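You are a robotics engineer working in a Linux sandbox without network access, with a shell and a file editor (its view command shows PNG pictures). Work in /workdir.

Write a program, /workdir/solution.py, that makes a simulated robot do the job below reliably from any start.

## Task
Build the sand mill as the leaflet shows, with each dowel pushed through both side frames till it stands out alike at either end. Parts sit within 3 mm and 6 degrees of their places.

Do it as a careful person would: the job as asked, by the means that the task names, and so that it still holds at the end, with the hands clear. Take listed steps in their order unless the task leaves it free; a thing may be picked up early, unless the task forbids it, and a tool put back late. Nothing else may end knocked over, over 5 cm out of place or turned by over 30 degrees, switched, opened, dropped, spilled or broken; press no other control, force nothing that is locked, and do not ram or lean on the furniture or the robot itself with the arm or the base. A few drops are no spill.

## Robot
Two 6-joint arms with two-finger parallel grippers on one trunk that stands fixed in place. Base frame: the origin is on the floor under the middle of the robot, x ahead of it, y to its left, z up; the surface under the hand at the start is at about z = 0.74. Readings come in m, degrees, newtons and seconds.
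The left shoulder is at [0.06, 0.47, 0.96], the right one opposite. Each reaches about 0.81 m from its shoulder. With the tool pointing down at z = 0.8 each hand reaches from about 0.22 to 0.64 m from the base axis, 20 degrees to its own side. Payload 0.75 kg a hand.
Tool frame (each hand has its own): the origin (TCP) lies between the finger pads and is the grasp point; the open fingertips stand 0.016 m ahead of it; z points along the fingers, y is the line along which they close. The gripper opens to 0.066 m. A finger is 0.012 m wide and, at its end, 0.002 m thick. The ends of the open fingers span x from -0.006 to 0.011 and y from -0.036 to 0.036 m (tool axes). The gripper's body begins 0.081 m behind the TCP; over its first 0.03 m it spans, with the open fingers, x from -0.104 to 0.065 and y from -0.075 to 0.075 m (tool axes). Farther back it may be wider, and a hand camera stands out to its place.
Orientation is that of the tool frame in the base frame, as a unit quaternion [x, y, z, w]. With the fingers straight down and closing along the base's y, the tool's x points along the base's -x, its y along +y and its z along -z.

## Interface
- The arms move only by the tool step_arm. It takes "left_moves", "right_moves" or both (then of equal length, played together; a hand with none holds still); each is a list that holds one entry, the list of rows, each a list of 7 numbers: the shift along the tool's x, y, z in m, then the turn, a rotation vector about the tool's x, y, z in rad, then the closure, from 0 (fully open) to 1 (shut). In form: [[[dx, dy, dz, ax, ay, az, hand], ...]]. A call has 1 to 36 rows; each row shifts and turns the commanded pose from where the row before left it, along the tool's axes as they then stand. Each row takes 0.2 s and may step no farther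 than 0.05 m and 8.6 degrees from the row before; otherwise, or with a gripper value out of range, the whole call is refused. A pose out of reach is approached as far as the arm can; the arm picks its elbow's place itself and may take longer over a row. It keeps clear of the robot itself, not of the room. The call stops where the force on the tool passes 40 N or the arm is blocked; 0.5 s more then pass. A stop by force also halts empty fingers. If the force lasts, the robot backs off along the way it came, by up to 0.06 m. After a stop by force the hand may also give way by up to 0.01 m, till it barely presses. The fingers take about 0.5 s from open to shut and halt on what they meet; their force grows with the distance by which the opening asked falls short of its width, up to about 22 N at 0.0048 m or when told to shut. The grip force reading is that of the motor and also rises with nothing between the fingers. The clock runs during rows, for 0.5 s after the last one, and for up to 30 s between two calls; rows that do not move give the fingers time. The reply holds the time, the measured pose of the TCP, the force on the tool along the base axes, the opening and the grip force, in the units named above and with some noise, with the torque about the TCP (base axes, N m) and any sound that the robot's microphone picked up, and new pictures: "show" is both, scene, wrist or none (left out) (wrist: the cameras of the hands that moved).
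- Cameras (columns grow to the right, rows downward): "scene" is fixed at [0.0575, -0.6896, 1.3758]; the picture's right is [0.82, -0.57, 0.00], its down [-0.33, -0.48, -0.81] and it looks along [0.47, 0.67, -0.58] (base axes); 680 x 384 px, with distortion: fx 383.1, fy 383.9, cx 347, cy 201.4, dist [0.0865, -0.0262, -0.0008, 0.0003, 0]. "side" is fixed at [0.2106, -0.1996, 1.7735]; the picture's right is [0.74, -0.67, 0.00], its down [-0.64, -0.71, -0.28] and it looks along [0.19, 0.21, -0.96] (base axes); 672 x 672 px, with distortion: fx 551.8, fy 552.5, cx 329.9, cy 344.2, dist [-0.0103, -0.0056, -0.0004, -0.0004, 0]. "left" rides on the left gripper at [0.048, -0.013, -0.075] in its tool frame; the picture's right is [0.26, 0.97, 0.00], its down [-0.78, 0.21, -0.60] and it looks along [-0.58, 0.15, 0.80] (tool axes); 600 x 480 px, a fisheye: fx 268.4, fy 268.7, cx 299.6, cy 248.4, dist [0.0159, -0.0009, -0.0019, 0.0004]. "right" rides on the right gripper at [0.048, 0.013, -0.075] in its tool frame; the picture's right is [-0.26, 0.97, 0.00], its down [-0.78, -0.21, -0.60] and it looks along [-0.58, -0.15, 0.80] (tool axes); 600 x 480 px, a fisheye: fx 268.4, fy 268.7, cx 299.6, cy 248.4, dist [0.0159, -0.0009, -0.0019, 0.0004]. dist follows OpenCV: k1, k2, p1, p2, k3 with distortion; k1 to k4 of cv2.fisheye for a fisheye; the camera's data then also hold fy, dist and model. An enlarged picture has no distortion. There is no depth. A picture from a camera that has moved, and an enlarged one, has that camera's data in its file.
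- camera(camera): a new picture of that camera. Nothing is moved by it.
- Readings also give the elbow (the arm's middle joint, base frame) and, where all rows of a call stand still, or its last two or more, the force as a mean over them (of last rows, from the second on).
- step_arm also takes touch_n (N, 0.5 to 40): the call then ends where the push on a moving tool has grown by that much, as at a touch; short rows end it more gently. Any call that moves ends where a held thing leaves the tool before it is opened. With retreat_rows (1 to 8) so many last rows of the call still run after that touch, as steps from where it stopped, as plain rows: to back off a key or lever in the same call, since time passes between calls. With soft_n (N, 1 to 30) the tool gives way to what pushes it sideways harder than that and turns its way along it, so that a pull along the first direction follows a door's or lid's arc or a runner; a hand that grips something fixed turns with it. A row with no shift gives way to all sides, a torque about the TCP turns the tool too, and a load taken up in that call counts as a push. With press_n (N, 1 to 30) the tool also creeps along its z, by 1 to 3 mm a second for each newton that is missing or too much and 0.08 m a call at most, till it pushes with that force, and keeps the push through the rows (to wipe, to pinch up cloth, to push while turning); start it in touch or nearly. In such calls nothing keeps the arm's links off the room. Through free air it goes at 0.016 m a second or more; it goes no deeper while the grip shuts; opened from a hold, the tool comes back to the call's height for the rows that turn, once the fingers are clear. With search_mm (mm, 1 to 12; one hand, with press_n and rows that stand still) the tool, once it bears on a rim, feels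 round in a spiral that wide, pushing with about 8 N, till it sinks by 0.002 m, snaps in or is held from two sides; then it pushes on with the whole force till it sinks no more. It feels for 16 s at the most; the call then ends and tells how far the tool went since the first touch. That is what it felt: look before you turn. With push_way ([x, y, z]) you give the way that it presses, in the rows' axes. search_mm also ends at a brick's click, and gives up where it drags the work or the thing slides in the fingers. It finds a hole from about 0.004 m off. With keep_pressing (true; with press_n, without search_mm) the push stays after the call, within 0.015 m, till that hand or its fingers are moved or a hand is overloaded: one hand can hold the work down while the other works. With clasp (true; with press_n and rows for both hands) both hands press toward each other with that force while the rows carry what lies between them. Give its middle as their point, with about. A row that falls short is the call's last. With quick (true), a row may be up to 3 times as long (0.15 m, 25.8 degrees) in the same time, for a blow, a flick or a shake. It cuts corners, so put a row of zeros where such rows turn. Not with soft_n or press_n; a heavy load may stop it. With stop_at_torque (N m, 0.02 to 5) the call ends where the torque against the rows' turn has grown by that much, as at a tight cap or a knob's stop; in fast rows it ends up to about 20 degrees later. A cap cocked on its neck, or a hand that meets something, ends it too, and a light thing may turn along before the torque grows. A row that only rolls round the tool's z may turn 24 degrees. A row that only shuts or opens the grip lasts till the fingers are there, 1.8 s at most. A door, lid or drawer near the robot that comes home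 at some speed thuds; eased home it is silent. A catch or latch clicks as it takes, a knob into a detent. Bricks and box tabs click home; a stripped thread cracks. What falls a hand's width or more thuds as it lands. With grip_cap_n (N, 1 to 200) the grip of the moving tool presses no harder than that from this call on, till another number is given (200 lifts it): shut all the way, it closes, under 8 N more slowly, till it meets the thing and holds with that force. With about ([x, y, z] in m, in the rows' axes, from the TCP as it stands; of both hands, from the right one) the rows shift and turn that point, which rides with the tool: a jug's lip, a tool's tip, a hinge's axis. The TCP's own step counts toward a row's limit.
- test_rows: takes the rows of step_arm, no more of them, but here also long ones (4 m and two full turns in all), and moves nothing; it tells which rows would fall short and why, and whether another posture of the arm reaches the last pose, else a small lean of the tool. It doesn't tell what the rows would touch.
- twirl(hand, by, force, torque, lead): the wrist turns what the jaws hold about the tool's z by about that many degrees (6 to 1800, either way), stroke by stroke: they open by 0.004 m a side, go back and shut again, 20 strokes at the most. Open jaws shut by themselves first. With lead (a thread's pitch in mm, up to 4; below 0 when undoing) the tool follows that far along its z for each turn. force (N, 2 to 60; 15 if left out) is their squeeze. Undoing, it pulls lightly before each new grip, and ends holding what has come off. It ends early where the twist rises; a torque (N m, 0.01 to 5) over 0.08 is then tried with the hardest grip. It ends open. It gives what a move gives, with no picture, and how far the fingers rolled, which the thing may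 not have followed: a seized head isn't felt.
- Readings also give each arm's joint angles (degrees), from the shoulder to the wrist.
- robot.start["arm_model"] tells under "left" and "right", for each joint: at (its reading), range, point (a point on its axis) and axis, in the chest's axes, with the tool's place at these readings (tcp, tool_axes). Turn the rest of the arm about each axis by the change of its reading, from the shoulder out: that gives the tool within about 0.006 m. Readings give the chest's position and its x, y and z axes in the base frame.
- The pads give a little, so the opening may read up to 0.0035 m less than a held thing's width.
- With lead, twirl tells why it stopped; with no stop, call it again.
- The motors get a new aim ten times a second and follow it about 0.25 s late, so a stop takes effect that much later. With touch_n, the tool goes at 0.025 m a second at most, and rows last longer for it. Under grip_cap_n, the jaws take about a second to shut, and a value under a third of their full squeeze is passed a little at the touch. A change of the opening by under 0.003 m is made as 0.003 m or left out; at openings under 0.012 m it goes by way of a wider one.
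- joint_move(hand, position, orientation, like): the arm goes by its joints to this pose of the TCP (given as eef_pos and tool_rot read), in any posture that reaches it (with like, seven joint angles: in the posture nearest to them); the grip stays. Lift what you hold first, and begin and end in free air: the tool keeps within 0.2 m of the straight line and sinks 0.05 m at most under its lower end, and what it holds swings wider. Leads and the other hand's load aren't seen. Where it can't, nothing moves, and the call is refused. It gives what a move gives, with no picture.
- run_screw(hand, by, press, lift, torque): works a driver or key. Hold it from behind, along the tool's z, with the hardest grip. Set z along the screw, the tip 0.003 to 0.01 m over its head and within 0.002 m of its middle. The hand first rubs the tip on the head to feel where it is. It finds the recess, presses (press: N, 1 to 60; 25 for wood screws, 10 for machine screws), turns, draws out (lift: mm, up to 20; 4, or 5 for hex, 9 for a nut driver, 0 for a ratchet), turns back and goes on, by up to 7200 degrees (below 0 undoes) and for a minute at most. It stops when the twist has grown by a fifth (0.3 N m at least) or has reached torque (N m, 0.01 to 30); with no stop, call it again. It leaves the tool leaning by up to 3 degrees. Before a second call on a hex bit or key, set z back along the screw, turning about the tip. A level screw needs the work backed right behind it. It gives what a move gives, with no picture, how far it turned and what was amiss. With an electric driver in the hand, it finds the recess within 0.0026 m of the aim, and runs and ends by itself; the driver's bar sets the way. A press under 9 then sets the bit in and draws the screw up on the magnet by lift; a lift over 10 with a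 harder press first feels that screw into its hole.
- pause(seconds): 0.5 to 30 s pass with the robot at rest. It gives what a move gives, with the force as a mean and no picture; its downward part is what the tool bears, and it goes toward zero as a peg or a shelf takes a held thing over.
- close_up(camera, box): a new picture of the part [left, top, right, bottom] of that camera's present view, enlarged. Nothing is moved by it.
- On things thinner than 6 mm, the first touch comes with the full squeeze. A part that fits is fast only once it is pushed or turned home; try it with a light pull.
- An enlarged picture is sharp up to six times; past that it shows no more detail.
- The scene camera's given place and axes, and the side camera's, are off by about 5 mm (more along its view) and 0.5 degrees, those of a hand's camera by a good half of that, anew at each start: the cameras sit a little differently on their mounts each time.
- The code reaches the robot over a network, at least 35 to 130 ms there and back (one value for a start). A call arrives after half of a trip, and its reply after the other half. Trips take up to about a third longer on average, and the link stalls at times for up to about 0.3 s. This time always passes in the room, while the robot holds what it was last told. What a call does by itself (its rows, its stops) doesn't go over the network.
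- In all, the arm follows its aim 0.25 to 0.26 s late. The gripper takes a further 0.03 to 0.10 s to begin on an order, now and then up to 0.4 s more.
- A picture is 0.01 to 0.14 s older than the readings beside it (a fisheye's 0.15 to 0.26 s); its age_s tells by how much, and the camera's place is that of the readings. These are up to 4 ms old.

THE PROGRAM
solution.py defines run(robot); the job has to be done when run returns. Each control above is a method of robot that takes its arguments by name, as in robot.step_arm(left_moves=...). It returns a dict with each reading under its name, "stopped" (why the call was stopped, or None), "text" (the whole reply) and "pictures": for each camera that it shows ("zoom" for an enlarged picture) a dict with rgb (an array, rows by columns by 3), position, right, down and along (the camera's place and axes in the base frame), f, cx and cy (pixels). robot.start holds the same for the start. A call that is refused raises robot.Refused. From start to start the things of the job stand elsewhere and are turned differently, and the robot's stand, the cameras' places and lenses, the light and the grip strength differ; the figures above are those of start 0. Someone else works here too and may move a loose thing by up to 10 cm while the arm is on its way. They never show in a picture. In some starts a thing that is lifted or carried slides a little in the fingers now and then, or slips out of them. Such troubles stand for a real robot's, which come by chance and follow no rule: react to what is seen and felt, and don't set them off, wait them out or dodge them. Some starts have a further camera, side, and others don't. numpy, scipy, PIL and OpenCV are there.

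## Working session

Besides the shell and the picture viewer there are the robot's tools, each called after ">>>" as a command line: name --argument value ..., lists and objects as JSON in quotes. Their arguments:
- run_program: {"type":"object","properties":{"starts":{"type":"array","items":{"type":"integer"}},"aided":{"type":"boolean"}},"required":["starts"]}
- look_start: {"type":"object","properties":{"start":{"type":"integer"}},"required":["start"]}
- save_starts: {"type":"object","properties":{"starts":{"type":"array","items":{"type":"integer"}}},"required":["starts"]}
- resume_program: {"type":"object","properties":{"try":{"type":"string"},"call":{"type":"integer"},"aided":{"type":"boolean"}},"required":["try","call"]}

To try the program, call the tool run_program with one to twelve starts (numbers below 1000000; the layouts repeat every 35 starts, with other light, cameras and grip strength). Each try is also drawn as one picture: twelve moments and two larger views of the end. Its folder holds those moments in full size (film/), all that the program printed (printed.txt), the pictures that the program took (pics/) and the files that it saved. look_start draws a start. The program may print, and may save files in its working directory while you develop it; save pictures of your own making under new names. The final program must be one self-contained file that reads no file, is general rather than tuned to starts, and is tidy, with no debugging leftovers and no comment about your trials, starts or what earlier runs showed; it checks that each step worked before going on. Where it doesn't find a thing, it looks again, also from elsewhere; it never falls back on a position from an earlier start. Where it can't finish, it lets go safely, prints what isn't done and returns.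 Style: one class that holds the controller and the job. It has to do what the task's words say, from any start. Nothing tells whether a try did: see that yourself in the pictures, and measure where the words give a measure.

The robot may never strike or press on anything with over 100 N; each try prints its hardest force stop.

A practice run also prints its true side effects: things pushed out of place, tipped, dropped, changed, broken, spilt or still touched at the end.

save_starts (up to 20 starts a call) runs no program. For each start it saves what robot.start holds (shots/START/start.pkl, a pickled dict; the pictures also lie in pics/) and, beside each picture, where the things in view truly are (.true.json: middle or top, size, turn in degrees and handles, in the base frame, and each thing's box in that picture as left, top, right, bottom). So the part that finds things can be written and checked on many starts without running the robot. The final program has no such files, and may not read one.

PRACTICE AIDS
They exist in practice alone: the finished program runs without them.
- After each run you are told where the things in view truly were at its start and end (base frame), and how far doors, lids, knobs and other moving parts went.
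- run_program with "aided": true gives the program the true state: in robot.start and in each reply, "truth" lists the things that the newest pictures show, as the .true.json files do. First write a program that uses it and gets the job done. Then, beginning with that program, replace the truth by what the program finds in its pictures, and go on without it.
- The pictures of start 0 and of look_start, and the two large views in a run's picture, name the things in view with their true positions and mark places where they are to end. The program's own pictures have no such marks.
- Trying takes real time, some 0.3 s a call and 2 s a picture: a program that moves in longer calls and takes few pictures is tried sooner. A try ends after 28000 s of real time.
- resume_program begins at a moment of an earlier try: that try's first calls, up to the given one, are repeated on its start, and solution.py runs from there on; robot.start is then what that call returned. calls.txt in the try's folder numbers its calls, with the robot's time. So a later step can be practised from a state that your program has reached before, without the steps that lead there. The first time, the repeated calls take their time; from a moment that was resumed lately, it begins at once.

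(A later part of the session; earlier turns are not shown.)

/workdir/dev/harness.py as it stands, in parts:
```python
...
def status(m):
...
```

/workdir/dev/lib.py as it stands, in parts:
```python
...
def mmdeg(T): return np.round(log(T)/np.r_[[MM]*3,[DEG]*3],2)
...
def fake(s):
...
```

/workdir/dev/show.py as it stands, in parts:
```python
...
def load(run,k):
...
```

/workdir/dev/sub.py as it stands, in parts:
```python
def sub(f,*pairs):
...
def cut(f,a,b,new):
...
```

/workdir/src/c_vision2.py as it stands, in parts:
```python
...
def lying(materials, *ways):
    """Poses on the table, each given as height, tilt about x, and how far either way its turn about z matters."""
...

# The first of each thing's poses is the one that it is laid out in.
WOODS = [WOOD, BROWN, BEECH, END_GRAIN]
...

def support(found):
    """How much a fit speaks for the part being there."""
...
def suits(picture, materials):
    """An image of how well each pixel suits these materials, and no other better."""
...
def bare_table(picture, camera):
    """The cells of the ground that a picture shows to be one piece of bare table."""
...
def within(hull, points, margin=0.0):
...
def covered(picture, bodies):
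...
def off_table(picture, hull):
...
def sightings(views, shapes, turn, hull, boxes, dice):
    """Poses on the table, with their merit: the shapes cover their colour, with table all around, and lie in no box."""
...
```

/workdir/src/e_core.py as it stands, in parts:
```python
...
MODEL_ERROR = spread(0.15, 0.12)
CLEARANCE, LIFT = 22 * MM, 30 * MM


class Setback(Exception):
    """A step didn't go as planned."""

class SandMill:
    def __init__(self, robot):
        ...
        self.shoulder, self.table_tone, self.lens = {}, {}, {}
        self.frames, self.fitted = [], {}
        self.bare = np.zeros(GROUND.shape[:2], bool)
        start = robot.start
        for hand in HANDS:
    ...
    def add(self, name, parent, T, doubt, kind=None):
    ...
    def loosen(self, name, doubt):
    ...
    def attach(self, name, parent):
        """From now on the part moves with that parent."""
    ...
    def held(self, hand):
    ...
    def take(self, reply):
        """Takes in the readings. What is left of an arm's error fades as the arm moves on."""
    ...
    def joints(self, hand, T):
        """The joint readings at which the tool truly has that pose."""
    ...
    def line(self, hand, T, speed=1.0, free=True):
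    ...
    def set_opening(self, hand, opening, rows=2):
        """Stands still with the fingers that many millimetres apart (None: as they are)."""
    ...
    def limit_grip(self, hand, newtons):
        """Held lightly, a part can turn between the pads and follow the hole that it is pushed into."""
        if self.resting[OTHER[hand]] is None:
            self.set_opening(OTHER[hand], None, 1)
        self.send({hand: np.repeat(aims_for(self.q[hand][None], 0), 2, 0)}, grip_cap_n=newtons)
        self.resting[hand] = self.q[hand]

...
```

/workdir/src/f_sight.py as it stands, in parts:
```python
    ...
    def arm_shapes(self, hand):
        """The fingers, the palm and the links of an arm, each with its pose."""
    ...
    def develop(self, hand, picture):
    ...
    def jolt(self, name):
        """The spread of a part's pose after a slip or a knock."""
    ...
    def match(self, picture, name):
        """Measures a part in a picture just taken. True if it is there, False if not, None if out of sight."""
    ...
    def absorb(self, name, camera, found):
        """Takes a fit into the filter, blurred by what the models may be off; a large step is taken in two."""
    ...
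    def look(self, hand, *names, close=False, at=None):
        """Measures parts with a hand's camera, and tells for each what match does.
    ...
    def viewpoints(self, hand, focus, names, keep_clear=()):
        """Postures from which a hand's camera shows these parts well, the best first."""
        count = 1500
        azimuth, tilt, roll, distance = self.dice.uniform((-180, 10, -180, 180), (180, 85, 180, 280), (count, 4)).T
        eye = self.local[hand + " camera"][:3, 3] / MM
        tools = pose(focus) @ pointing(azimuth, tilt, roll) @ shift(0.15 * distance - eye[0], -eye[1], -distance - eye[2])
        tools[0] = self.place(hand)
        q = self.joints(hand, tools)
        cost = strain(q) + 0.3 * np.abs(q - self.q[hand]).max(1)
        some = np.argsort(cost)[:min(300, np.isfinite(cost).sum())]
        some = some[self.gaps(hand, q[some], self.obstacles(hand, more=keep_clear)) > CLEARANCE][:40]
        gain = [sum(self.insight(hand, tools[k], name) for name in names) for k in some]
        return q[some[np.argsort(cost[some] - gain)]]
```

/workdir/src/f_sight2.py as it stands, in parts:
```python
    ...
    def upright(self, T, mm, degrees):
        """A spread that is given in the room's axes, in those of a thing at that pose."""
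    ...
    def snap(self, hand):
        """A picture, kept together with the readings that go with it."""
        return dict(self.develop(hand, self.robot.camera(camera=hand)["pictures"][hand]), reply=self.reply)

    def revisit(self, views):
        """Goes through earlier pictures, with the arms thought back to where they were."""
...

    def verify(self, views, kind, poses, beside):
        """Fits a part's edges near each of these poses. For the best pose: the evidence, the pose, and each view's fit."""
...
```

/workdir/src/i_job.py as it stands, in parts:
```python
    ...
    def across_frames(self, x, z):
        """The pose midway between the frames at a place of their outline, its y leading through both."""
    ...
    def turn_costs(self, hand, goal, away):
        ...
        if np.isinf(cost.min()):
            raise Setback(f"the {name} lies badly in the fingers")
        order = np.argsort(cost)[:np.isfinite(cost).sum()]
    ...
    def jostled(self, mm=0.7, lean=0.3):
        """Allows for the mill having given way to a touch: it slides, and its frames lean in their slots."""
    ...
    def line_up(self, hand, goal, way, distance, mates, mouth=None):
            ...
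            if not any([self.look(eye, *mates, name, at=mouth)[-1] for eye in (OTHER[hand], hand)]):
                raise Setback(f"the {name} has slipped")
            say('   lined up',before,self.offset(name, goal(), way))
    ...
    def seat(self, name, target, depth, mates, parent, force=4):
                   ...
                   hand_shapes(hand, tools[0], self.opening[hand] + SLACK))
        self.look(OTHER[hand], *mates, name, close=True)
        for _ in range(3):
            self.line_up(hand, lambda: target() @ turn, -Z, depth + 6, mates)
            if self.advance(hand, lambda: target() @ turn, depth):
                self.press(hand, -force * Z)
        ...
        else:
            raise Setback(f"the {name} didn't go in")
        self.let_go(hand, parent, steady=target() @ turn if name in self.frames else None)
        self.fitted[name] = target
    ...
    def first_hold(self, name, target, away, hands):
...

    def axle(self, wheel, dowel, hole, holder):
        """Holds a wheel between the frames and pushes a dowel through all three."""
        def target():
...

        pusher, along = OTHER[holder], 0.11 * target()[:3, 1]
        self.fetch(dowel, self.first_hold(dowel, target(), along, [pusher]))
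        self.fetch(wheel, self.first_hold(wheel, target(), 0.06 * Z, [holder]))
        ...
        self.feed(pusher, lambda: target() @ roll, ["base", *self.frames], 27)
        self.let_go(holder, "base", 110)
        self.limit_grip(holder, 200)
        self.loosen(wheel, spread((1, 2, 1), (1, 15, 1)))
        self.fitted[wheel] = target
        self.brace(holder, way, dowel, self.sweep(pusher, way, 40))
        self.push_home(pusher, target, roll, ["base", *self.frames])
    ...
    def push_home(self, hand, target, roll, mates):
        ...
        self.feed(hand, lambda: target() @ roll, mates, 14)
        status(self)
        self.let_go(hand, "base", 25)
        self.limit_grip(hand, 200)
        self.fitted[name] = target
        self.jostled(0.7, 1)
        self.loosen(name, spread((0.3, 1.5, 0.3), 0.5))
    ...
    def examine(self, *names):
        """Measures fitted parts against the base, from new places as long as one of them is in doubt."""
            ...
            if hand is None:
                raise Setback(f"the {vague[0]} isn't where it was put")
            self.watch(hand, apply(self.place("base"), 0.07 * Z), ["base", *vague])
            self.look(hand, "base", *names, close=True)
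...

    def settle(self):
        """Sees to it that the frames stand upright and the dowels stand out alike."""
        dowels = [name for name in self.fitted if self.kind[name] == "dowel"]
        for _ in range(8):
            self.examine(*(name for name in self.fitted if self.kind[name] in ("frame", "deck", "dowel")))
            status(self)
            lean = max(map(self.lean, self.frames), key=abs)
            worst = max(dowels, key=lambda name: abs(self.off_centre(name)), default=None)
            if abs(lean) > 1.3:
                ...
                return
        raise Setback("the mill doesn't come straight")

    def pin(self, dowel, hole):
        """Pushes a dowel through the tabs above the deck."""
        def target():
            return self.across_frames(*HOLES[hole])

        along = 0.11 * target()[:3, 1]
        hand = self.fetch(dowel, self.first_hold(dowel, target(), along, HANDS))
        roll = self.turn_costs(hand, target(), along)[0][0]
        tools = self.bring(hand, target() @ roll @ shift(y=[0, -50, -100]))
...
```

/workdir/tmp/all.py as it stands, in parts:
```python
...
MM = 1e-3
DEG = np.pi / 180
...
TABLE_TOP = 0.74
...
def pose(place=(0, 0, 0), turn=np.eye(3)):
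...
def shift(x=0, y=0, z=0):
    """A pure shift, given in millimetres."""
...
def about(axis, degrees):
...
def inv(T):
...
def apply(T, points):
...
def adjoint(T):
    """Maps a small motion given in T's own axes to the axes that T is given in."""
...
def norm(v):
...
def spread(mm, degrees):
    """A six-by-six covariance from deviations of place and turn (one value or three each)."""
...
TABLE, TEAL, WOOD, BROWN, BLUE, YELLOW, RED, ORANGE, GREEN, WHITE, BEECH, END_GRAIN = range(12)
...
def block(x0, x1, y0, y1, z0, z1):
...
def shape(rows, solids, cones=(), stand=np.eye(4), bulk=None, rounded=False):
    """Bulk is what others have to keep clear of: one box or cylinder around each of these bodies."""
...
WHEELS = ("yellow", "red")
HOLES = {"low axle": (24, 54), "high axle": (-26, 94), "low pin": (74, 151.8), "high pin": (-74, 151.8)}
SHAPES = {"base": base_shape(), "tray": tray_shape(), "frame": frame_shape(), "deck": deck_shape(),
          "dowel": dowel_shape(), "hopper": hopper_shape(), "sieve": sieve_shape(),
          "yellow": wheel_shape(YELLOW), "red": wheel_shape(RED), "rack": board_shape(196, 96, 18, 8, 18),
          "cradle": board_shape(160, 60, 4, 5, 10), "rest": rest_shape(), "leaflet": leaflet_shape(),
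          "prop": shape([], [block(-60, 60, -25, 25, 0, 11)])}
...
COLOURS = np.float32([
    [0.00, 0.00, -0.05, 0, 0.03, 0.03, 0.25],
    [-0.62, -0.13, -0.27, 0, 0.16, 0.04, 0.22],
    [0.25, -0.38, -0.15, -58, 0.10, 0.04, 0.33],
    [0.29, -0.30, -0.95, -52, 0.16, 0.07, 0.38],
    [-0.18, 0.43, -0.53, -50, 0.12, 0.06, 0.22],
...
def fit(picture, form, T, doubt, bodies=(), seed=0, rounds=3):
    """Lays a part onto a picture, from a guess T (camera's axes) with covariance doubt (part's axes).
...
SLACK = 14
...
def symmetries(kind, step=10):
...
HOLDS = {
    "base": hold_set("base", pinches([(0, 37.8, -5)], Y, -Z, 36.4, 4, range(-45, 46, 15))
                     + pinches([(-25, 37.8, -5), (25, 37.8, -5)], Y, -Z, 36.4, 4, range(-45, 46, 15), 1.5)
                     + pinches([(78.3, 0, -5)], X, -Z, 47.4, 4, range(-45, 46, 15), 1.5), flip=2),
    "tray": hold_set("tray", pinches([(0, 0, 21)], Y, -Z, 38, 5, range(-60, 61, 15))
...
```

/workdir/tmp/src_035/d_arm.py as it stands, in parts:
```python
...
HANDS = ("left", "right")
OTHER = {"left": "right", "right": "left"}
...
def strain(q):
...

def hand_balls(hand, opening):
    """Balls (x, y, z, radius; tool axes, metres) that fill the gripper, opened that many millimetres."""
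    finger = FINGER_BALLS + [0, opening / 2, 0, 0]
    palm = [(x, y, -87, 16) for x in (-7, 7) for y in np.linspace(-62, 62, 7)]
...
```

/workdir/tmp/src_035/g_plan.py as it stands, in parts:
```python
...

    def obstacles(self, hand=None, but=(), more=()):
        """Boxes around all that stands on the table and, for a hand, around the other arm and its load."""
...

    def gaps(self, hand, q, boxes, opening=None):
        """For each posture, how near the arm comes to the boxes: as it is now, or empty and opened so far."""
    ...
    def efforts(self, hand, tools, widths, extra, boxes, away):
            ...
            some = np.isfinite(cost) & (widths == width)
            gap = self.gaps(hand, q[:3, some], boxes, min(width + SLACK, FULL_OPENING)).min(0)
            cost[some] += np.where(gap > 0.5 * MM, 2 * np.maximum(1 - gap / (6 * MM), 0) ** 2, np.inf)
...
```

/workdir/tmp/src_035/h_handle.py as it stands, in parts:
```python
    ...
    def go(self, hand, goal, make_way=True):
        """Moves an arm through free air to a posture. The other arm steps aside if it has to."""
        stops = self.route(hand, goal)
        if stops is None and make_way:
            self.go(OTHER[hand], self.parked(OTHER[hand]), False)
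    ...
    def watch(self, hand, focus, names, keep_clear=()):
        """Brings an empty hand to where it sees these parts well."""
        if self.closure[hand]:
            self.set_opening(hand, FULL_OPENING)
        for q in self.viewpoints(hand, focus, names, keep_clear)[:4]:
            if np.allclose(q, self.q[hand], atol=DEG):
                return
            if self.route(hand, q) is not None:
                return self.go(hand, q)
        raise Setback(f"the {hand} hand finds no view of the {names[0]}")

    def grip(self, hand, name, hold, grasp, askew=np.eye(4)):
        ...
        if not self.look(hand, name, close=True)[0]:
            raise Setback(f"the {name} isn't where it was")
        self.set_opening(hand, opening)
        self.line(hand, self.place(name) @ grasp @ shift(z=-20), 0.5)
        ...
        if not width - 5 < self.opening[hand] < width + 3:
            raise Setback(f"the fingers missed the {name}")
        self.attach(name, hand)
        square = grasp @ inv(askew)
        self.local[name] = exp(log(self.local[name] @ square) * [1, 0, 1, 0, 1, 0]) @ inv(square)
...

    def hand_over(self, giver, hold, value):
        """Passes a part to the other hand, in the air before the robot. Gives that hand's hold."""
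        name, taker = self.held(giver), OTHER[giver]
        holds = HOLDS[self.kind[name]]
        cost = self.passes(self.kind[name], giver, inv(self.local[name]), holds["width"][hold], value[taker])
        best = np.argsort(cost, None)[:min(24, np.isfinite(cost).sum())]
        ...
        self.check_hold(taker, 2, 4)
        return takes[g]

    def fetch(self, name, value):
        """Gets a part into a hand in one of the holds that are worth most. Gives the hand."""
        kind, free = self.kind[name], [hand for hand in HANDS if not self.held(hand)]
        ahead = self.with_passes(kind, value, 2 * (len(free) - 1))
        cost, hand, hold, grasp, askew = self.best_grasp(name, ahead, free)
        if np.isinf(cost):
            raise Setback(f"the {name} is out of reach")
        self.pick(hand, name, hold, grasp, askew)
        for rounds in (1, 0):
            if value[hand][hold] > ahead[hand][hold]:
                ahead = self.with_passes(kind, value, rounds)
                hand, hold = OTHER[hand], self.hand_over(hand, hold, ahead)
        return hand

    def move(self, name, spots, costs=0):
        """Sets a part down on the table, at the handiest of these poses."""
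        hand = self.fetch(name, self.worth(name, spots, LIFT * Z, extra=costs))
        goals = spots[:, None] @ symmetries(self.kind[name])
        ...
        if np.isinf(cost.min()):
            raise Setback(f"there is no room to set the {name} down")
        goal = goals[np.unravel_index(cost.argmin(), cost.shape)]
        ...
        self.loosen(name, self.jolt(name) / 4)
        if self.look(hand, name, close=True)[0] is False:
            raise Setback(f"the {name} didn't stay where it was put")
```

```bash
cd /workdir && cat > tmp/e.py <<'E'
exec(open('dev/sub.py').read())
cut('src/c_vision2.py','# The first of each','def support(','''# In the order in which they are searched for. The first of each thing's poses is the one that it is laid out in.
WOODS = [WOOD, BROWN, BEECH, END_GRAIN]
RESTING = {
    "base": lying([TEAL], (18, 0, 90)), "prop": lying([BLUE], (0, 0, 90)), "rack": lying(WOODS, (0, 0, 90)),
    "hopper": lying([ORANGE], (0, 0, 0), (44, 180, 0), (17, 70, 180)),
    "sieve": lying([GREEN], (0, 0, 0), (21, 180, 0), (27, 90, 180)),
    "yellow": lying([YELLOW], (28, 0, 90), (20, 90, 0)), "red": lying([RED], (28, 0, 90), (20, 90, 0)),
    "rest": lying(WOODS, (0, 0, 90)), "cradle": lying(WOODS, (0, 0, 90)),
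    "leaflet": lying(list(range(1, len(COLOURS))), (10, 0, 30)),
    "tray": lying([WHITE], (0, 0, 90), (27, 180, 90), (19, 90, 180)),
    "deck": lying([BLUE], (12, 0, 180), (0, 0, 180)) + lying(WOODS, (6, 180, 180)),
    "frame": lying(WOODS, (18, 0, 180), (3, 90, 180), (3, -90, 180)),
    "dowel": lying(WOODS, (15, 0, 90), (5, 0, 90))}
# Holders are known by what they hold: its kind and the poses that it may have there.
LOADS = {"rack": [("frame", shift(0, y, 18) @ about(2, [0, 180])) for y in (-27, 27)],
         "rest": [("dowel", shift([x], 0, 15)) for x in (-66, -22, 22, 66)],
         "prop": [("deck", shift([0], 0, 12) @ about(2, [0, 180]))]}
# What a thing's colours leave open.
VARIANTS = {"leaflet": shift(y=[-90, -60, -30, 0, 30, 60, 90]), **dict.fromkeys(WHEELS, about(1, [0, 15, 30]))}
NAMES = {"frame": ["frame 1", "frame 2"], "dowel": ["dowel 1", "dowel 2", "dowel 3", "dowel 4"]}
GROUND = np.stack(np.meshgrid(np.arange(0.1, 1.0, 0.008), np.arange(-0.8, 0.8, 0.008), TABLE_TOP, indexing="ij"), -1)[:, :, 0]
# The left hand's views of the table: x and y of the point looked at, the tool's tilt and its distance.
OVERVIEWS = ((345, 60, 5, 315), (640, 80, 36, 440), (640, 380, 36, 440), (345, 420, 5, 315))


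''')
cut('src/f_sight2.py','    def verify(',None,'''    def verify(self, views, kind, poses, beside, loose):
        """Fits a part's edges near each of these poses. For the best pose: the evidence, the pose, and each view's fit."""
        def fit_in(view, T):
            back, tilt, far = inv(view["eye"]), view["tilt"] + 2 * loose, 15 if kind == "leaflet" else 3
            screens = view["screens"] + [(form["solids"], back @ place, 0.3 * MM) for form, place in beside]
            return fit(view, SHAPES[kind], back @ T, self.upright(T, np.add((far, far, 2), 2 * tilt), (tilt, tilt, 5)), screens)

        tried = [(T, [fit_in(view, T) for view in views]) for T in poses]
        evidence = [sum(map(support, fits)) for _, fits in tried]
        return max(evidence), *tried[np.argmax(evidence)]

    def seek(self, views, kind, loose=False):
        """Searches pictures for a thing, or for a holder with its load: as it is laid out or, if loose, lying any way.
        Gives the evidence, the pose, and what verify says of each part."""
        members, best = LOADS.get(kind, [(kind, VARIANTS.get(kind, np.eye(4)[None]))]), (0, None, None)
        for rest, turn, materials in RESTING[kind][:None if loose else 1]:
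            for view in self.revisit(views):
                view["screens"] = self.screens(view["hand"], view["eye"])
                alike = [(SHAPES[other]["solids"], inv(view["eye"]) @ self.place(name), 3 * MM)
                         for name, other in self.kind.items() if {*RESTING[other][0][2]} & {*materials}]
                colour, taken = suits(view, materials) - 0.4, covered(view, view["screens"])
                view["colour"] = np.where(covered(view, alike) | off_table(view, self.table), 0,
                                          np.where(taken, colour.clip(0), colour))
                view["table"] = np.where(taken, 0, 0.4 * (suits(view, [TABLE]) - 0.6))
            shapes = [(SHAPES[part], rest @ poses[0]) for part, poses in LOADS.get(kind, ())] + [(SHAPES[kind], rest)]
            for merit, T in sightings(views, shapes, turn, self.table, self.obstacles(), self.dice):
                placed = [(form, T @ local) for form, local in shapes]
                checks = [self.verify(views, part, T @ rest @ poses, placed[:k] + placed[k + 1:], loose)
                          for k, (part, poses) in enumerate(members)]
                evidence = merit * sum(max(check[0], 0) for check in checks)
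                say('   sighting',kind,'%.1f m%.2f'%(evidence,merit),mmdeg(T)[[0,1,5]],turn)
                if evidence > best[0]:
                    best = (evidence, T @ rest, checks)
        return best

    def adopt(self, views, kind, T, checks, loose=False):
        """Takes what seek has found into the filter."""
        name, tilt = self.missing(kind)[0], 0.15 + 3 * (loose or kind in VARIANTS)
        T = T if kind in LOADS else checks[0][1]
        doubt = self.upright(T, (40, 40, 2.5 * tilt), (tilt, tilt, 20)) + spread(0, (0, 10 * (kind in WHEELS), 0))
        self.add(name, None, T, doubt, kind)
        for (part, _), (evidence, place, fits) in zip(LOADS.get(kind, [(kind, None)]), checks):
            member = name
            if kind in LOADS:
                if evidence < 1 or not self.missing(part):
                    continue
                member = self.missing(part)[0]
                self.add(member, name, inv(T) @ place, spread((0.7, 1.5, 0.5), 0.6), part)
            order = np.argsort([-support(found) for found in fits])
            for k, view in enumerate(self.revisit([views[k] for k in order])):
                if k:
                    self.match(view, member)
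                else:
                    self.absorb(member, view["hand"] + " camera", fits[order[0]])
            self.attach(member, None)
            say('FOUND',member,mmdeg(self.place(member)),round(evidence,1))

    def missing(self, *kinds):
        return [name for kind in kinds for name in NAMES.get(kind, [kind]) if name not in self.kind]

    def overview(self, hand, x, y, tilt, distance):
        tool = shift(x, y * SIDE[hand], TABLE_TOP / MM) @ pointing(0, tilt, 180) @ shift(z=-distance)
        self.go(OTHER[hand], self.parked(OTHER[hand]))
        self.go(hand, self.joints(hand, tool))

    def survey(self):
        """Looks over the table, and again from other places while something is missing.
        The base comes first: its pictures tell how the cameras really point."""
        views, loose = [], bool(self.kind)
        for attempt in range(3):
            for hand in HANDS:
                for x, y, tilt, distance in OVERVIEWS:
                    if attempt:
                        self.watch(hand, np.array([x * MM, y * MM * SIDE[hand], TABLE_TOP]), [])
                    else:
                        self.overview(hand, x, y, tilt, distance)
                    views.append(self.snap(hand))
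            if self.missing("base"):
                (evidence, *found), view = max(((self.seek([view], "base"), view) for view in views), key=lambda v: v[0][0])
                if evidence < EVIDENCE:
                    continue
                self.adopt([view], "base", *found)
            for view in self.revisit(sorted(views, key=lambda view: norm((view["eye"] - self.place("base"))[:3, 3]))):
                self.match(view, "base")
            bare = sum(bare_table(view, view["eye"]) for view in self.revisit(views))
            self.table = ConvexHull(GROUND[bare > 0][:, :2]).equations
            say('TABLE',GROUND[bare>0].min(0),GROUND[bare>0].max(0))
            for kind in RESTING:
                while self.missing(kind):
                    evidence, *found = self.seek(views[-16:], kind, loose)
                    if evidence < EVIDENCE:
                        break
                    self.adopt(views[-16:], kind, *found, loose)
            if not self.missing("leaflet", *HOLDS):
                break
            loose = True
        if self.missing(*HOLDS):
            raise Setback(f"the {self.missing(*HOLDS)[0]} can't be found")
        self.unknown = 0

    def find(self, name):
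        """Looks for a part that isn't where it was thought to be: around that place first, then everywhere."""
        kind, last, views = self.kind[name], self.place(name), []
        if name not in self.fitted:
            del self.kind[name]
        focus = np.r_[last[:2, 3], TABLE_TOP]
        free = sorted((hand for hand in HANDS if not self.held(hand)), key=lambda hand: -SIDE[hand] * focus[1])
        for hand in (free * 2)[:1] * 2 + free * 2:
            if not len(self.viewpoints(hand, focus, [])):
                continue
            self.watch(hand, focus, [])
            views.append(self.snap(hand))
            evidence, *found = self.seek(views, kind, True) if len(views) % 2 == 0 else (0,)
            if evidence > 2 * EVIDENCE:
                self.fitted.pop(name, None)
                self.kind.pop(name, None)
                self.adopt(views, kind, *found, True)
                break
        if name not in self.kind:
            self.survey()
        if name == "base":
            self.orient_base(last)

    def orient_base(self, like):
        """The base is the same both ways round: its axes are named so that they suit that pose."""
        if (inv(like) @ self.place("base"))[0, 0] < 0:
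            change = np.eye(len(self.cover))
            change[self.block["base"], self.block["base"]] = adjoint(about(2, 180))
            self.local["base"], self.cover = self.local["base"] @ about(2, 180), change @ self.cover @ change.T

    def review(self):
        """Sees from above whether the base and the parts that stand about are still where they were."""
        names = ["base", *self.standing()]
        seen = []
        for hand in HANDS:
            self.overview(hand, *OVERVIEWS[0])
            seen.append(self.look(hand, *names))
        for name, results in zip(names, zip(*seen)):
            if False in results and True not in results:
                self.find(name)

    def standing(self):
        return [name for name in ("tray", "hopper", "sieve", *WHEELS) if name in self.kind and self.parent[name] is None]
''')
sub('src/f_sight2.py','''        return dict(self.develop(hand, self.robot.camera(camera=hand)["pictures"][hand]), reply=self.reply)''',
'''        picture = self.develop(hand, self.robot.camera(camera=hand)["pictures"][hand])
        return dict(picture, reply=self.reply, eye=self.place(hand + " camera"))''')
sub('src/e_core.py','''CLEARANCE, LIFT = 22 * MM, 30 * MM
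''','''CLEARANCE, LIFT = 22 * MM, 30 * MM
EVIDENCE = 0.6
''','''    """A step didn't go as planned."""''','''    """A step didn't go as planned. The message may be followed by the name of a part that has to be looked for."""''',
'''        self.frames, self.fitted = [], {}
        self.bare = np.zeros(GROUND.shape[:2], bool)
''','''        self.hold, self.grip_cap = {}, dict.fromkeys(HANDS, 200)
        self.frames, self.dowels, self.fitted = [], [], {}
        self.holder, self.reserved = None, []
        self.table, self.unknown = ConvexHull(GROUND.reshape(-1, 3)[:, :2]).equations, 190
''','''        if self.resting[OTHER[hand]] is None:
            self.set_opening(OTHER[hand], None, 1)
''','''        if self.grip_cap[hand] == newtons:
            return
        if self.resting[OTHER[hand]] is None:
            self.set_opening(OTHER[hand], None, 1)
''','''grip_cap_n=newtons)
        self.resting[hand] = self.q[hand]''','''grip_cap_n=newtons)
        self.resting[hand], self.grip_cap[hand] = self.q[hand], newtons''')
sub('src/d_arm.py','''

def hand_balls(''','''UNKNOWN = shape([], [block(200, 1100, -900, 900, 500, 740)])


def hand_balls(''')
cut('src/g_plan.py','    def obstacles(','    def gaps(','''    def things(self, but=(), held_by=None):
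        """The shapes of all that stands on the table, and of what that hand holds."""
        return [(SHAPES[kind], self.place(name)) for name, kind in self.kind.items()
                if name not in but and (self.parent[name] not in HANDS or self.parent[name] == held_by)]

    def obstacles(self, hand=None, but=(), more=()):
        """Boxes around the furniture and the things, and, for a hand, around the other arm and its load.
        Before the table has been looked over, all is taken to be filled up to a height."""
        shapes = [(FURNITURE, np.eye(4)), *more, *self.things(but, OTHER.get(hand))]
        if hand:
            shapes += [(UNKNOWN, shift(z=self.unknown)), *self.arm_shapes(OTHER[hand])]
        return boxes_of(shapes)

''')
sub('src/g_plan.py','q[:3, some]','q[:, some]')
sub('src/f_sight.py','''        """Postures from which a hand's camera shows these parts well, the best first."""
        count = 1500
        azimuth, tilt, roll, distance = self.dice.uniform((-180, 10, -180, 180), (180, 85, 180, 280), (count, 4)).T
''','''        """Postures from which a hand's camera shows these parts well, the best first; with no parts, new ones from afar."""
        ranges = ((-180, 10, -180, 180), (180, 85, 180, 280)) if names else ((-180, 0, -180, 280), (180, 50, 180, 400))
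        azimuth, tilt, roll, distance = self.dice.uniform(*ranges, (1500, 4)).T
''','''        tools[0] = self.place(hand)
        q = self.joints(hand, tools)
        cost = strain(q) + 0.3 * np.abs(q - self.q[hand]).max(1)
''','''        if names:
            tools[0] = self.place(hand)
        q = self.joints(hand, tools)
        cost = strain(q) + 0.3 * np.abs(np.abs(q - self.q[hand]).max(1) - (0 if names else 1.2))
''','''        some = some[self.gaps(hand, q[some], self.obstacles(hand, more=keep_clear)) > CLEARANCE][:40]
''','''        if len(some):
            some = some[self.gaps(hand, q[some], self.obstacles(hand, more=keep_clear)) > CLEARANCE][:40]
''')
sub('src/h_handle.py','''        stops = self.route(hand, goal)
        if stops is None and make_way:''','''        if np.allclose(goal, self.q[hand], atol=0.7 * DEG):
            return
        stops = self.route(hand, goal)
        if stops is None and make_way:''',
'''        """Brings an empty hand to where it sees these parts well."""
        if self.closure[hand]:''','''        """Brings a hand to where it sees these parts well."""
        if self.closure[hand] and not self.held(hand):''',
'''            if np.allclose(q, self.q[hand], atol=DEG):
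                return
''','''''','''hand finds no view of the {names[0]}")''','''hand finds no view")''',
'''isn't where it was")
        self.set_opening(hand, opening)''','''isn't where it was", name)
        self.set_opening(hand, opening)''','''isn't where it was")
        self.trim''','''isn't where it was", name)
        self.trim''','''missed the {name}")
        self.attach(name, hand)
''','''missed the {name}", name)
        self.attach(name, hand)
        self.hold[hand] = hold
''','''            raise Setback(f"the {name} has slipped")''','''            raise Setback(f"the {name} has slipped", name)''',
'''    def hand_over(self, giver, hold, value):
        """Passes a part to the other hand, in the air before the robot. Gives that hand's hold."""''','''    def hand_over(self, giver, value):
        """Passes a part to the other hand, in the air before the robot."""''',
'holds["width"][hold], value[taker])','self.opening[giver] + 1, value[taker])','''        return takes[g]
''','')
cut('src/h_handle.py','    def fetch(','    def move(','''    def fetch(self, name, value):
        """Gets a part into a hand in one of the holds that are worth most. Gives the hand."""
        kind, free = self.kind[name], [hand for hand in HANDS if self.held(hand) in (None, name)]
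        ahead = self.with_passes(kind, value, 2 * (len(free) - 1))
        if self.parent[name] not in HANDS:
            cost, hand, *grasp = self.best_grasp(name, ahead, free)
            if np.isinf(cost):
                raise Setback(f"the {name} is out of reach", name)
            self.pick(hand, name, *grasp)
        for rounds in (1, 0) if len(free) == 2 else ():
            hand = self.parent[name]
            if self.hold[hand] is None or value[hand][self.hold[hand]] > ahead[hand][self.hold[hand]]:
                ahead = self.with_passes(kind, value, rounds)
                self.hand_over(hand, ahead)
        return self.parent[name]

''')
sub('src/h_handle.py','''            raise Setback(f"there is no room to set the {name} down")''','''            self.hold[hand] = None
            raise Setback(f"there is no room to set the {name} down")''',
'''        if self.look(hand, name, close=True)[0] is False:
            raise Setback(f"the {name} didn't stay where it was put")''','''        if self.look(hand, name, close=True)[0] is False:
            raise Setback(f"the {name} didn't stay where it was put", name)

    def put_aside(self, name, taker=None):
        """Sets a part down in a free place that the work doesn't need; for a taker, where that hand can pick it up."""
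        kind = self.kind[name]
        rest, turn, _ = RESTING[kind][1 if kind in ("frame", "deck", "dowel") else 0]
        x, y, turns = np.meshgrid(np.arange(240, 640, 25), np.arange(-500, 501, 25), np.arange(0, 2 * turn + 1, 30)[:-1 if turn else 1])
        spots = shift(x.ravel(), y.ravel(), TABLE_TOP / MM) @ about(2, turns.ravel()) @ rest
        points = apply(spots, SHAPES[kind]["points"])
        gap = box_gaps(points, boxes_of(self.things([name]) + self.reserved)).min(1)
        costs = 3 * np.maximum(1 - gap / 0.07, 0) ** 2 + 2 * norm(spots[:, :2, 3] - self.place(name)[:2, 3])
        costs[(gap < 0.02) | ~within(self.table, points, 0.04).all(1)] = np.inf
        tools = spots[:, None] @ symmetries(kind, 30) @ HOLDS[kind]["tool"][0]
        costs += np.min([strain(self.joints(hand, tools)) - 2 * tools[..., 2, 2] + 2 for hand in ([taker] if taker else HANDS)], (0, 2))
        some = np.argsort(costs)[:min(600, np.isfinite(costs).sum()):6]
        if taker:
            costs[some] += self.efforts(taker, tools[some], HOLDS[kind]["width"][0], 0, self.obstacles(but=[name]), LIFT * Z).min(1)
        self.move(name, spots[some], costs[some])''')
sub('src/i_job.py','''            raise Setback(f"the {name} lies badly''','''            self.hold[hand] = None
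            raise Setback(f"the {name} lies badly''','''raise Setback(f"the {name} has slipped")''','''raise Setback(f"the {name} has slipped", name)''',
'''        self.look(OTHER[hand], *mates, name, close=True)
        for _ in range(3):''','''        if self.look(OTHER[hand], *mates, name, close=True)[0] is False:
            raise Setback(f"the {mates[0]} isn't where it was", mates[0])
        for _ in range(3):''','''        else:
            raise Setback(f"the {name} didn't go in")''','''        else:
            self.hold[hand] = None
            raise Setback(f"the {name} didn't go in")''',
'''        self.look(OTHER[hand], *mates, name, close=True)
        if all(frame in self.fitted for frame in self.frames):
            self.settle()
''','''        self.look(OTHER[hand], *mates, name, close=True)
        self.settle(name)
''','''    def axle(self, wheel, dowel, hole, holder):''','''    def axle(self, wheel, dowel, hole):''',
'''        pusher, along = OTHER[holder], 0.11 * target()[:3, 1]
''','''        holder, pusher, along = self.holder, OTHER[self.holder], 0.11 * target()[:3, 1]
        self.review()
        self.clear_site()
        if self.best_grasp(wheel, self.first_hold(wheel, target(), 0.06 * Z, [holder]), [holder])[0] > 7:
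            self.put_aside(wheel, holder)
''','''        self.let_go(holder, "base", 110)
''','''        self.fitted[wheel] = self.fitted[dowel] = target
        self.let_go(holder, "base", 110)
''','''        self.fitted[wheel] = target
        self.brace''','''        self.brace''',
'''        status(self)
        self.let_go(hand, "base", 25)
        self.limit_grip(hand, 200)
        self.fitted[name] = target
''','''        status(self)
        self.fitted[name] = target
        self.let_go(hand, "base", 25)
        self.limit_grip(hand, 200)
''','''isn't where it was put")
            self.watch(hand, apply(self.place("base"), 0.07 * Z), ["base", *vague])''','''isn't where it was put", vague[0])
            self.watch(hand, apply(self.place(vague[0]), SHAPES[self.kind[vague[0]]]["points"]).mean(0), ["base", *vague])''',
'''    def settle(self):
        """Sees to it that the frames stand upright and the dowels stand out alike."""
        dowels = [name for name in self.fitted if self.kind[name] == "dowel"]
        for _ in range(8):
            self.examine(*(name for name in self.fitted if self.kind[name] in ("frame", "deck", "dowel")))
            status(self)
            lean = max(map(self.lean, self.frames), key=abs)
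''','''    def settle(self, *more):
        """Sees to it that the frames stand upright and the dowels stand out alike, and checks that the other
        parts sit in their places."""
        dowels = [name for name in self.dowels if name in self.fitted]
        names = [name for name in self.fitted if name in (*self.frames, *dowels, "deck", *more)]
        for _ in range(8):
            self.examine(*names)
            status(self)
            lean = max(map(self.lean, self.frames), key=abs) if {*self.frames} <= {*names} else 0
''','''            else:
                return
        raise Setback("the mill doesn't come straight")
''','''            else:
                break
        else:
            raise Setback("the mill doesn't come straight")
        for name in more:
            off = inv(self.fitted[name]()) @ self.place(name)
            if name not in WHEELS and (norm(off[:3, 3]) > 2.8 * MM or off[2, 2] < np.cos(5 * DEG)):
                del self.fitted[name]
                raise Setback(f"the {name} doesn't sit in its place")
''')
open('src/i0_site.py','w').write('''
    # ------------------------------------------------------------ the building site

    def site_cost(self, site, holder, boxes, limit):
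        """How hard the dowels are to put in with the base at that pose, and the room that the hands need for it."""
        total, room = 0, []
        for hole, (x, z) in HOLES.items():
            place, options = site @ shift(x, 0, z), []
            for hand in [OTHER[holder]] if "axle" in hole else HANDS:
                tools = place @ symmetries("dowel", 15) @ HOLDS["dowel"]["tool"][0]
                cost = self.efforts(hand, tools, 10, 0, boxes, 0.11 * site[:3, 1])
                options.append((np.sort(cost)[:2].mean(), tools[cost.argmin()], hand))
            cost, tool, hand = min(options, key=lambda option: option[0])
            for back in (0, 0.04, 0.08, 0.11):
                room += hand_shapes(hand, pose(backing(tool, back * site[:3, 1])) @ tool, 24)
            if "axle" in hole:
                tools = place @ symmetries("red") @ HOLDS["red"]["tool"][0]
                cost += np.sort(self.efforts(holder, tools, 38, 0, boxes, 0.1 * Z))[:2].mean()
            total += cost
            if total > limit:
                break
        return total, room

    def choose_site(self):
        """The pose for the base at which both hands can work well, with the least to be moved out of the way."""
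        x, y, turn = np.meshgrid(np.arange(280, 481, 15), np.arange(-180, 181, 15), np.arange(0, 360, 15))
        sites = np.concatenate([self.place("base") @ about(2, [0, 180]),
                                shift(x.ravel(), y.ravel(), self.place("base")[2, 3] / MM) @ about(2, turn.ravel())])
        fixed = self.things(["base", *self.standing()])
        rim = apply(sites, np.array([(x, y, -12) for x in range(-100, 101, 25) for y in (-55, 0, 55)]) * MM)
        gap = box_gaps(rim, boxes_of(fixed)).min(1)
        extra = 3 + 3 * np.maximum(1 - gap / 0.06, 0) ** 2
        extra[:2] -= 3
        extra[2:][((gap < 0.015) | ~within(self.table, rim, 0.005).all(1))[2:]] = np.inf
        for name in self.standing():
            extra += 1.5 * (box_gaps(rim, boxes_of([(SHAPES[name], self.place(name))])).min(1) < 0.04)
        sites, extra = sites[np.isfinite(extra)], extra[np.isfinite(extra)]

        def ease(hand, hole, tools):
            tools = (sites @ shift(HOLES[hole][0], 0, HOLES[hole][1]))[:, None] @ tools
            return (strain(self.joints(hand, tools)) + 0.6 * (1 + tools[..., 2, 2])).min(1)

        ends = (about(2, [[0], [180]]) @ about(1, range(-45, 46, 15)) @ HOLDS["dowel"]["tool"][0]).reshape(-1, 4, 4)
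        tops = (about(2, [[0], [180]]) @ about(1, range(-20, 21, 20)) @ HOLDS["red"]["tool"][0]).reshape(-1, 4, 4)
        bounds = np.array([extra + sum(ease(holder, hole, tops) + ease(OTHER[holder], hole, ends) for hole in ("low axle", "high axle"))
                           for holder in HANDS])
        best, tried = (np.inf, None, None, None), 0
        for h, k in zip(*np.unravel_index(np.argsort(bounds, None), bounds.shape)):
            if bounds[h, k] + 0.7 > best[0] or (tried > 300 and np.isfinite(best[0])):
                break
            mill = [(SHAPES["base"], sites[k]), *((SHAPES["frame"], sites[k] @ shift(y=y)) for y in (-25, 25))]
            poses, sizes = boxes_of([(SHAPES[self.kind[name]], self.place(name)) for name in self.kind
                                     if name not in ("base", *self.standing(), *NAMES["frame"])] + [(FURNITURE, np.eye(4))])
            boxes = tuple(map(np.concatenate, zip((poses, sizes + 8 * MM * (sizes > 0)), boxes_of(mill))))
            cost, room = self.site_cost(sites[k], HANDS[h], boxes, best[0] - extra[k])
            tried += 1
            if cost + extra[k] < best[0]:
                best = (cost + extra[k], sites[k], HANDS[h], room)
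        say('SITE',round(best[0],1),best[1] is not None and mmdeg(best[1])[[0,1,5]],best[2],'tried',tried,'of',np.isfinite(bounds).sum())
        if best[1] is None:
            raise Setback("there is no room to build the mill")
        _, site, self.holder, room = best
        self.reserved = [*room, (SITE, site)]
        return site

    def clear_site(self):
        """Moves the parts aside that stand where the mill or the hands will be."""
        for name in self.standing():
            if box_gaps(apply(self.place(name), SHAPES[name]["points"]), boxes_of(self.reserved)).min() < 0.01:
                self.put_aside(name, self.holder if name in WHEELS else None)

    def place_base(self):
        for _ in range(4):
            site = self.choose_site()
            self.orient_base(site)
            self.clear_site()
            if np.allclose(site, self.place("base"), atol=0.01):
                return
            self.review()
            self.clear_site()
            self.move("base", site[None])
        raise Setback("the base doesn't come to a good place")
''')
sub('src/d_arm.py','''UNKNOWN = ''','''SITE = shape([], [block(-132, 132, -86, 86, -18, 170)])
UNKNOWN = ''')
open('src/k_run.py','w').write('''
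    def assemble(self):
        """Does the steps of the leaflet that are still to do."""
        if self.missing(*HOLDS):
            self.survey()
        if not self.fitted:
            self.place_base()
            back = inv(self.place("base"))
            self.frames = sorted(NAMES["frame"], key=lambda name: self.place(name)[0, 3])
            self.dowels = sorted(NAMES["dowel"], key=lambda name: norm((back @ self.place(name))[:3, 3]))
            self.first_side = np.sign((back @ self.place(self.frames[0]))[1, 3])

        def on(part, x=0, y=0, z=0):
            return lambda: self.place(part) @ shift(x, y, z)

        steps = [(self.seat, "tray", on("base", z=-12), 12, ["base"], "base"),
                 (self.seat, self.frames[0], on("base", y=25 * self.first_side), 11, ["base"], "base"),
                 (self.seat, self.frames[1], on("base", y=-25 * self.first_side), 11, ["base"], "base"),
                 (self.axle, self.dowels[0], "low axle", "yellow"),
                 (self.axle, self.dowels[1], "high axle", "red"),
                 (self.seat, "deck", lambda: self.across_frames(0, 140), 27, self.frames, "base"),
                 (self.pin, self.dowels[2], "low pin"),
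                 (self.pin, self.dowels[3], "high pin"),
                 (self.seat, "hopper", on("deck", -14, 0, -6), 12, ["deck"], "deck"),
                 (self.seat, "sieve", on("hopper", z=37), 7, ["deck", "hopper"], "hopper")]
        for step, name, *details in steps:
            if name not in self.fitted:
                step(name, *details)
        self.settle("hopper", "sieve")

    # ------------------------------------------------------------ setbacks

    def withdraw(self, hand):
        """Takes a hand out of a narrow place, the way that it came."""
        name = self.held(hand)
        if name in self.fitted:
            return self.let_go(hand, "base", 30 if name in self.dowels else 110)
        if name is None:
            if self.closure[hand] == 1:
                self.set_opening(hand, self.opening[hand] + SLACK, 3)
            way = -self.place(hand)[:3, 2]
        elif name in self.dowels and self.gaps(hand, self.q[hand], boxes_of([(SITE, self.place("base"))])) < -0.04:
            way = -self.place(name)[:3, 1]
        else:
            way = Z
        tools = pose(np.arange(0, 0.121, 0.01)[:, None] * way) @ self.place(hand)
        q = self.joints(hand, tools)
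        reach = np.isfinite(q).all(1).cumprod().sum()
        gaps = self.gaps(hand, q[:reach], self.obstacles(hand)).clip(max=0.015)
        if gaps.argmax():
            self.line(hand, tools[gaps.argmax()], 0.15, False)

    def recover(self, *suspects):
        """After a setback: frees the hands, and finds out where everything is."""
        self.aim = dict.fromkeys(HANDS)
        self.take(self.robot.pause(seconds=1.0))
        lost = [name for name in suspects if name in self.kind and self.parent[name] not in HANDS]
        for hand in HANDS:
            name = self.held(hand)
            if name and self.opening[hand] < 1:
                self.attach(name, None)
                self.fitted.pop(name, None)
                self.local[name][2, 3] = TABLE_TOP
                lost.append(name)
        for hand in sorted(HANDS, key=lambda hand: self.held(hand) not in self.dowels):
            self.withdraw(hand)
        for hand in HANDS:
            self.limit_grip(hand, 200)
        for hand in HANDS:
            name = self.held(hand)
            if name in suspects:
                self.loosen(name, self.jolt(name))
                if not self.held(OTHER[hand]):
                    self.watch(OTHER[hand], self.place(name)[:3, 3], [name])
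                    self.look(OTHER[hand], name)
                self.look(hand, name)
        if self.fitted:
            self.jostled(2, 2)
        for name in lost:
            self.find(name)
        for name in WHEELS:
            if self.parent.get(name) in HANDS:
                self.put_aside(name, self.holder)
        if not self.missing(*HOLDS) and not any(map(self.held, HANDS)):
            self.review()
            self.settle()

    def build(self):
        """Builds the mill, and takes the work up again after setbacks. True if it is done."""
        trouble, tries = None, {}
        while max(tries.values(), default=0) < 6:
            try:
                if trouble:
                    self.recover(*trouble.args[1:])
                self.assemble()
                return True
            except (Setback, self.robot.Refused) as error:
                print("Setback:", error.args[0])
                say('SETBACK',error.args,[f.name for f in traceback.extract_tb(error.__traceback__)][1:])
                trouble, tries[len(self.fitted)] = error, tries.get(len(self.fitted), 0) + 1
        return False

    def finish(self):
        """Sets down what the hands still hold, and takes them out of the way."""
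        for hand in HANDS:
            try:
                self.withdraw(hand)
                if self.held(hand):
                    self.put_aside(self.held(hand))
                self.set_opening(hand, FULL_OPENING)
                self.go(hand, self.parked(hand))
            except (Setback, self.robot.Refused) as error:
                print(f"The {hand} hand stays where it is:", error.args[0])


def run(robot):
    mill = SandMill(robot)
    done = mill.build()
    mill.finish()
    if not done:
        parts = [name for kind in HOLDS for name in NAMES.get(kind, [kind]) if name not in ("base", *mill.fitted)]
        print("Not done:", ", ".join(parts) or "the last check of the mill")
''')
sub('src/i_job.py','def axle(self, wheel, dowel, hole):','def axle(self, dowel, hole, wheel):')
sub('src/e_core.py','self.holder, self.reserved = None, []','self.holder, self.first_side, self.reserved = None, 1, []')
E
python3 tmp/e.py; mv src/i0_site.py src/h_site.py; cat > tmp/t2.py <<'E'
import sys
A=sys.argv[1:]
exec(open('/workdir/dev/lib.py').read())
np.set_printoptions(precision=0)
def say(*a): print('  ',*a,end=' ')
for s in map(int,A):
    m=fake(s);t=time.process_time();m.unknown=0
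    for n,k in(('red 1','yellow'),('red 2','red')): T=m.place(n);del m.kind[n];m.add(k,None,T,spread(1,1),k)
    m.table=ConvexHull(np.array([(.22,-.6),(.22,.6),(.9,.6),(.9,-.6)])).equations
    print(s,'base',mmdeg(m.place('base'))[[0,1,5]],end='')
    try: site=m.choose_site()
    except Setback as e: print(e);continue
    print([n for n in m.standing() if box_gaps(apply(m.place(n),SHAPES[n]['points']),boxes_of(m.reserved)).min()<.01],'%.0fs'%(time.process_time()-t))
E
export OMP_NUM_THREADS=1 OPENBLAS_NUM_THREADS=1; python3 tmp/t2.py $(seq 0 17) > tmp/o1 2>&1 & python3 tmp/t2.py $(seq 18 34) >tmp/o2 2>&1; wait; cat tmp/o1 tmp/o2
```

```text
0 base [388.  29.  15.]   SITE 2.7 [388.  29.  15.] left tried 4 of 4037 [] 1s
1 base [551.  55.  22.]   SITE 7.1 [ 340.   90. -165.] left tried 73 of 3625 ['tray', 'yellow'] 2s
2 base [367. 104. -92.]   SITE 5.8 [445.  75.   0.] left tried 184 of 1417 [] 3s
3 base [363. -75.  -1.]   SITE 4.1 [363. -75. 179.] right tried 2 of 5641 ['yellow'] 1s
4 base [623. -89.  55.]   SITE 7.1 [355. -30.   0.] right tried 126 of 6227 ['tray', 'hopper', 'yellow'] 3s
5 base [588. 122.   4.]   SITE 8.6 [ 340.  150. -165.] left tried 301 of 864 ['sieve', 'yellow'] 10s
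6 base [500.  88. 107.]   SITE 6.2 [475. 165. -45.] left tried 301 of 4103 ['tray', 'yellow'] 4s
7 base [391.  20. -89.]   SITE 5.6 [370.  45.  15.] left tried 301 of 3521 [] 6s
8 base [416.  56. 137.]   SITE 5.6 [385.  60.  15.] left tried 301 of 5736 ['red'] 8s
9 base [587. -33. -18.]   SITE 7.1 [385. -60. -15.] right tried 301 of 2041 ['tray'] 9s
10 base [ 548. -166.  169.]   SITE 7.1 [ 340. -120.  165.] right tried 301 of 3437 ['tray', 'red'] 8s
11 base [ 464.  197. -162.]   SITE 6.0 [430. 180. 180.] left tried 138 of 2884 ['hopper', 'yellow'] 3s
12 base [542. 176. 157.]   SITE 5.6 [ 400.  105. -165.] left tried 144 of 2450 ['red'] 3s
13 base [550. 104. -64.]   SITE 5.6 [ 340.  105. -165.] left tried 301 of 1541 [] 9s
14 base [ 512.   97. -119.]   SITE 7.1 [385.  60.  15.] left tried 301 of 4533 ['sieve', 'red'] 8s
15 base [307. 101. 101.]   SITE 5.6 [ 340.  120. -165.] left tried 301 of 4295 ['red'] 5s
16 base [549.  29. 125.]   SITE 7.1 [355.  45.   0.] left tried 301 of 4781 ['tray', 'yellow'] 6s
17 base [459.  18.  84.]   SITE 7.1 [355.  30.   0.] left tried 301 of 4053 ['tray'] 8s
18 base [546.  -9. -84.]   SITE 5.6 [400.  90. 180.] left tried 260 of 2988 ['tray'] 7s
19 base [ 376.  -41. -129.]   SITE 5.6 [355. -30.   0.] right tried 301 of 5209 ['hopper'] 10s
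20 base [479. -76. -12.]   SITE 5.6 [400. -75. 165.] right tried 301 of 5490 ['sieve', 'yellow'] 5s
21 base [398. 152.  84.]   SITE 5.6 [ 340.  105. -165.] left tried 301 of 5411 [] 7s
22 base [ 506.   -6. -157.]   SITE 6.3 [415.  30.  30.] left tried 301 of 5076 ['hopper', 'yellow', 'red'] 4s
23 base [469. -35. -96.]   SITE 5.6 [340.  15.   0.] left tried 301 of 3833 [] 5s
24 base [424. 116.  80.]   SITE 7.1 [385.  60.  15.] left tried 301 of 3208 ['tray', 'red'] 9s
25 base [384.  73. -91.]   SITE 5.7 [ 370.  105. -150.] left tried 194 of 4237 ['red'] 4s
26 base [457.  46.  99.]   SITE 5.7 [460. 105.   0.] left tried 292 of 5240 ['sieve', 'red'] 4s
27 base [388.  41. -34.]   SITE 5.6 [385.  60.  15.] left tried 301 of 4586 [] 9s
28 base [486.  50. -83.]   SITE 5.8 [445.  75.   0.] left tried 301 of 4891 ['tray'] 5s
29 base [545. 153.  42.]   SITE 5.6 [ 340.  120. -165.] left tried 261 of 1251 [] 8s
30 base [483. 105.  87.]   SITE 5.6 [385.  60.  15.] left tried 301 of 3505 [] 7s
31 base [ 491.  161. -143.]   SITE 5.7 [430. 150. 180.] left tried 184 of 1380 ['tray'] 4s
32 base [409. -62. -18.]   SITE 3.8 [409. -62. -18.] right tried 3 of 4220 [] 0s
33 base [541. 109.   3.]   SITE 6.0 [445. 135. -45.] left tried 301 of 4340 [] 5s
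34 base [419. 143. -85.]   SITE 5.8 [445. 135. 180.] left tried 87 of 914 ['tray', 'red'] 2s
```

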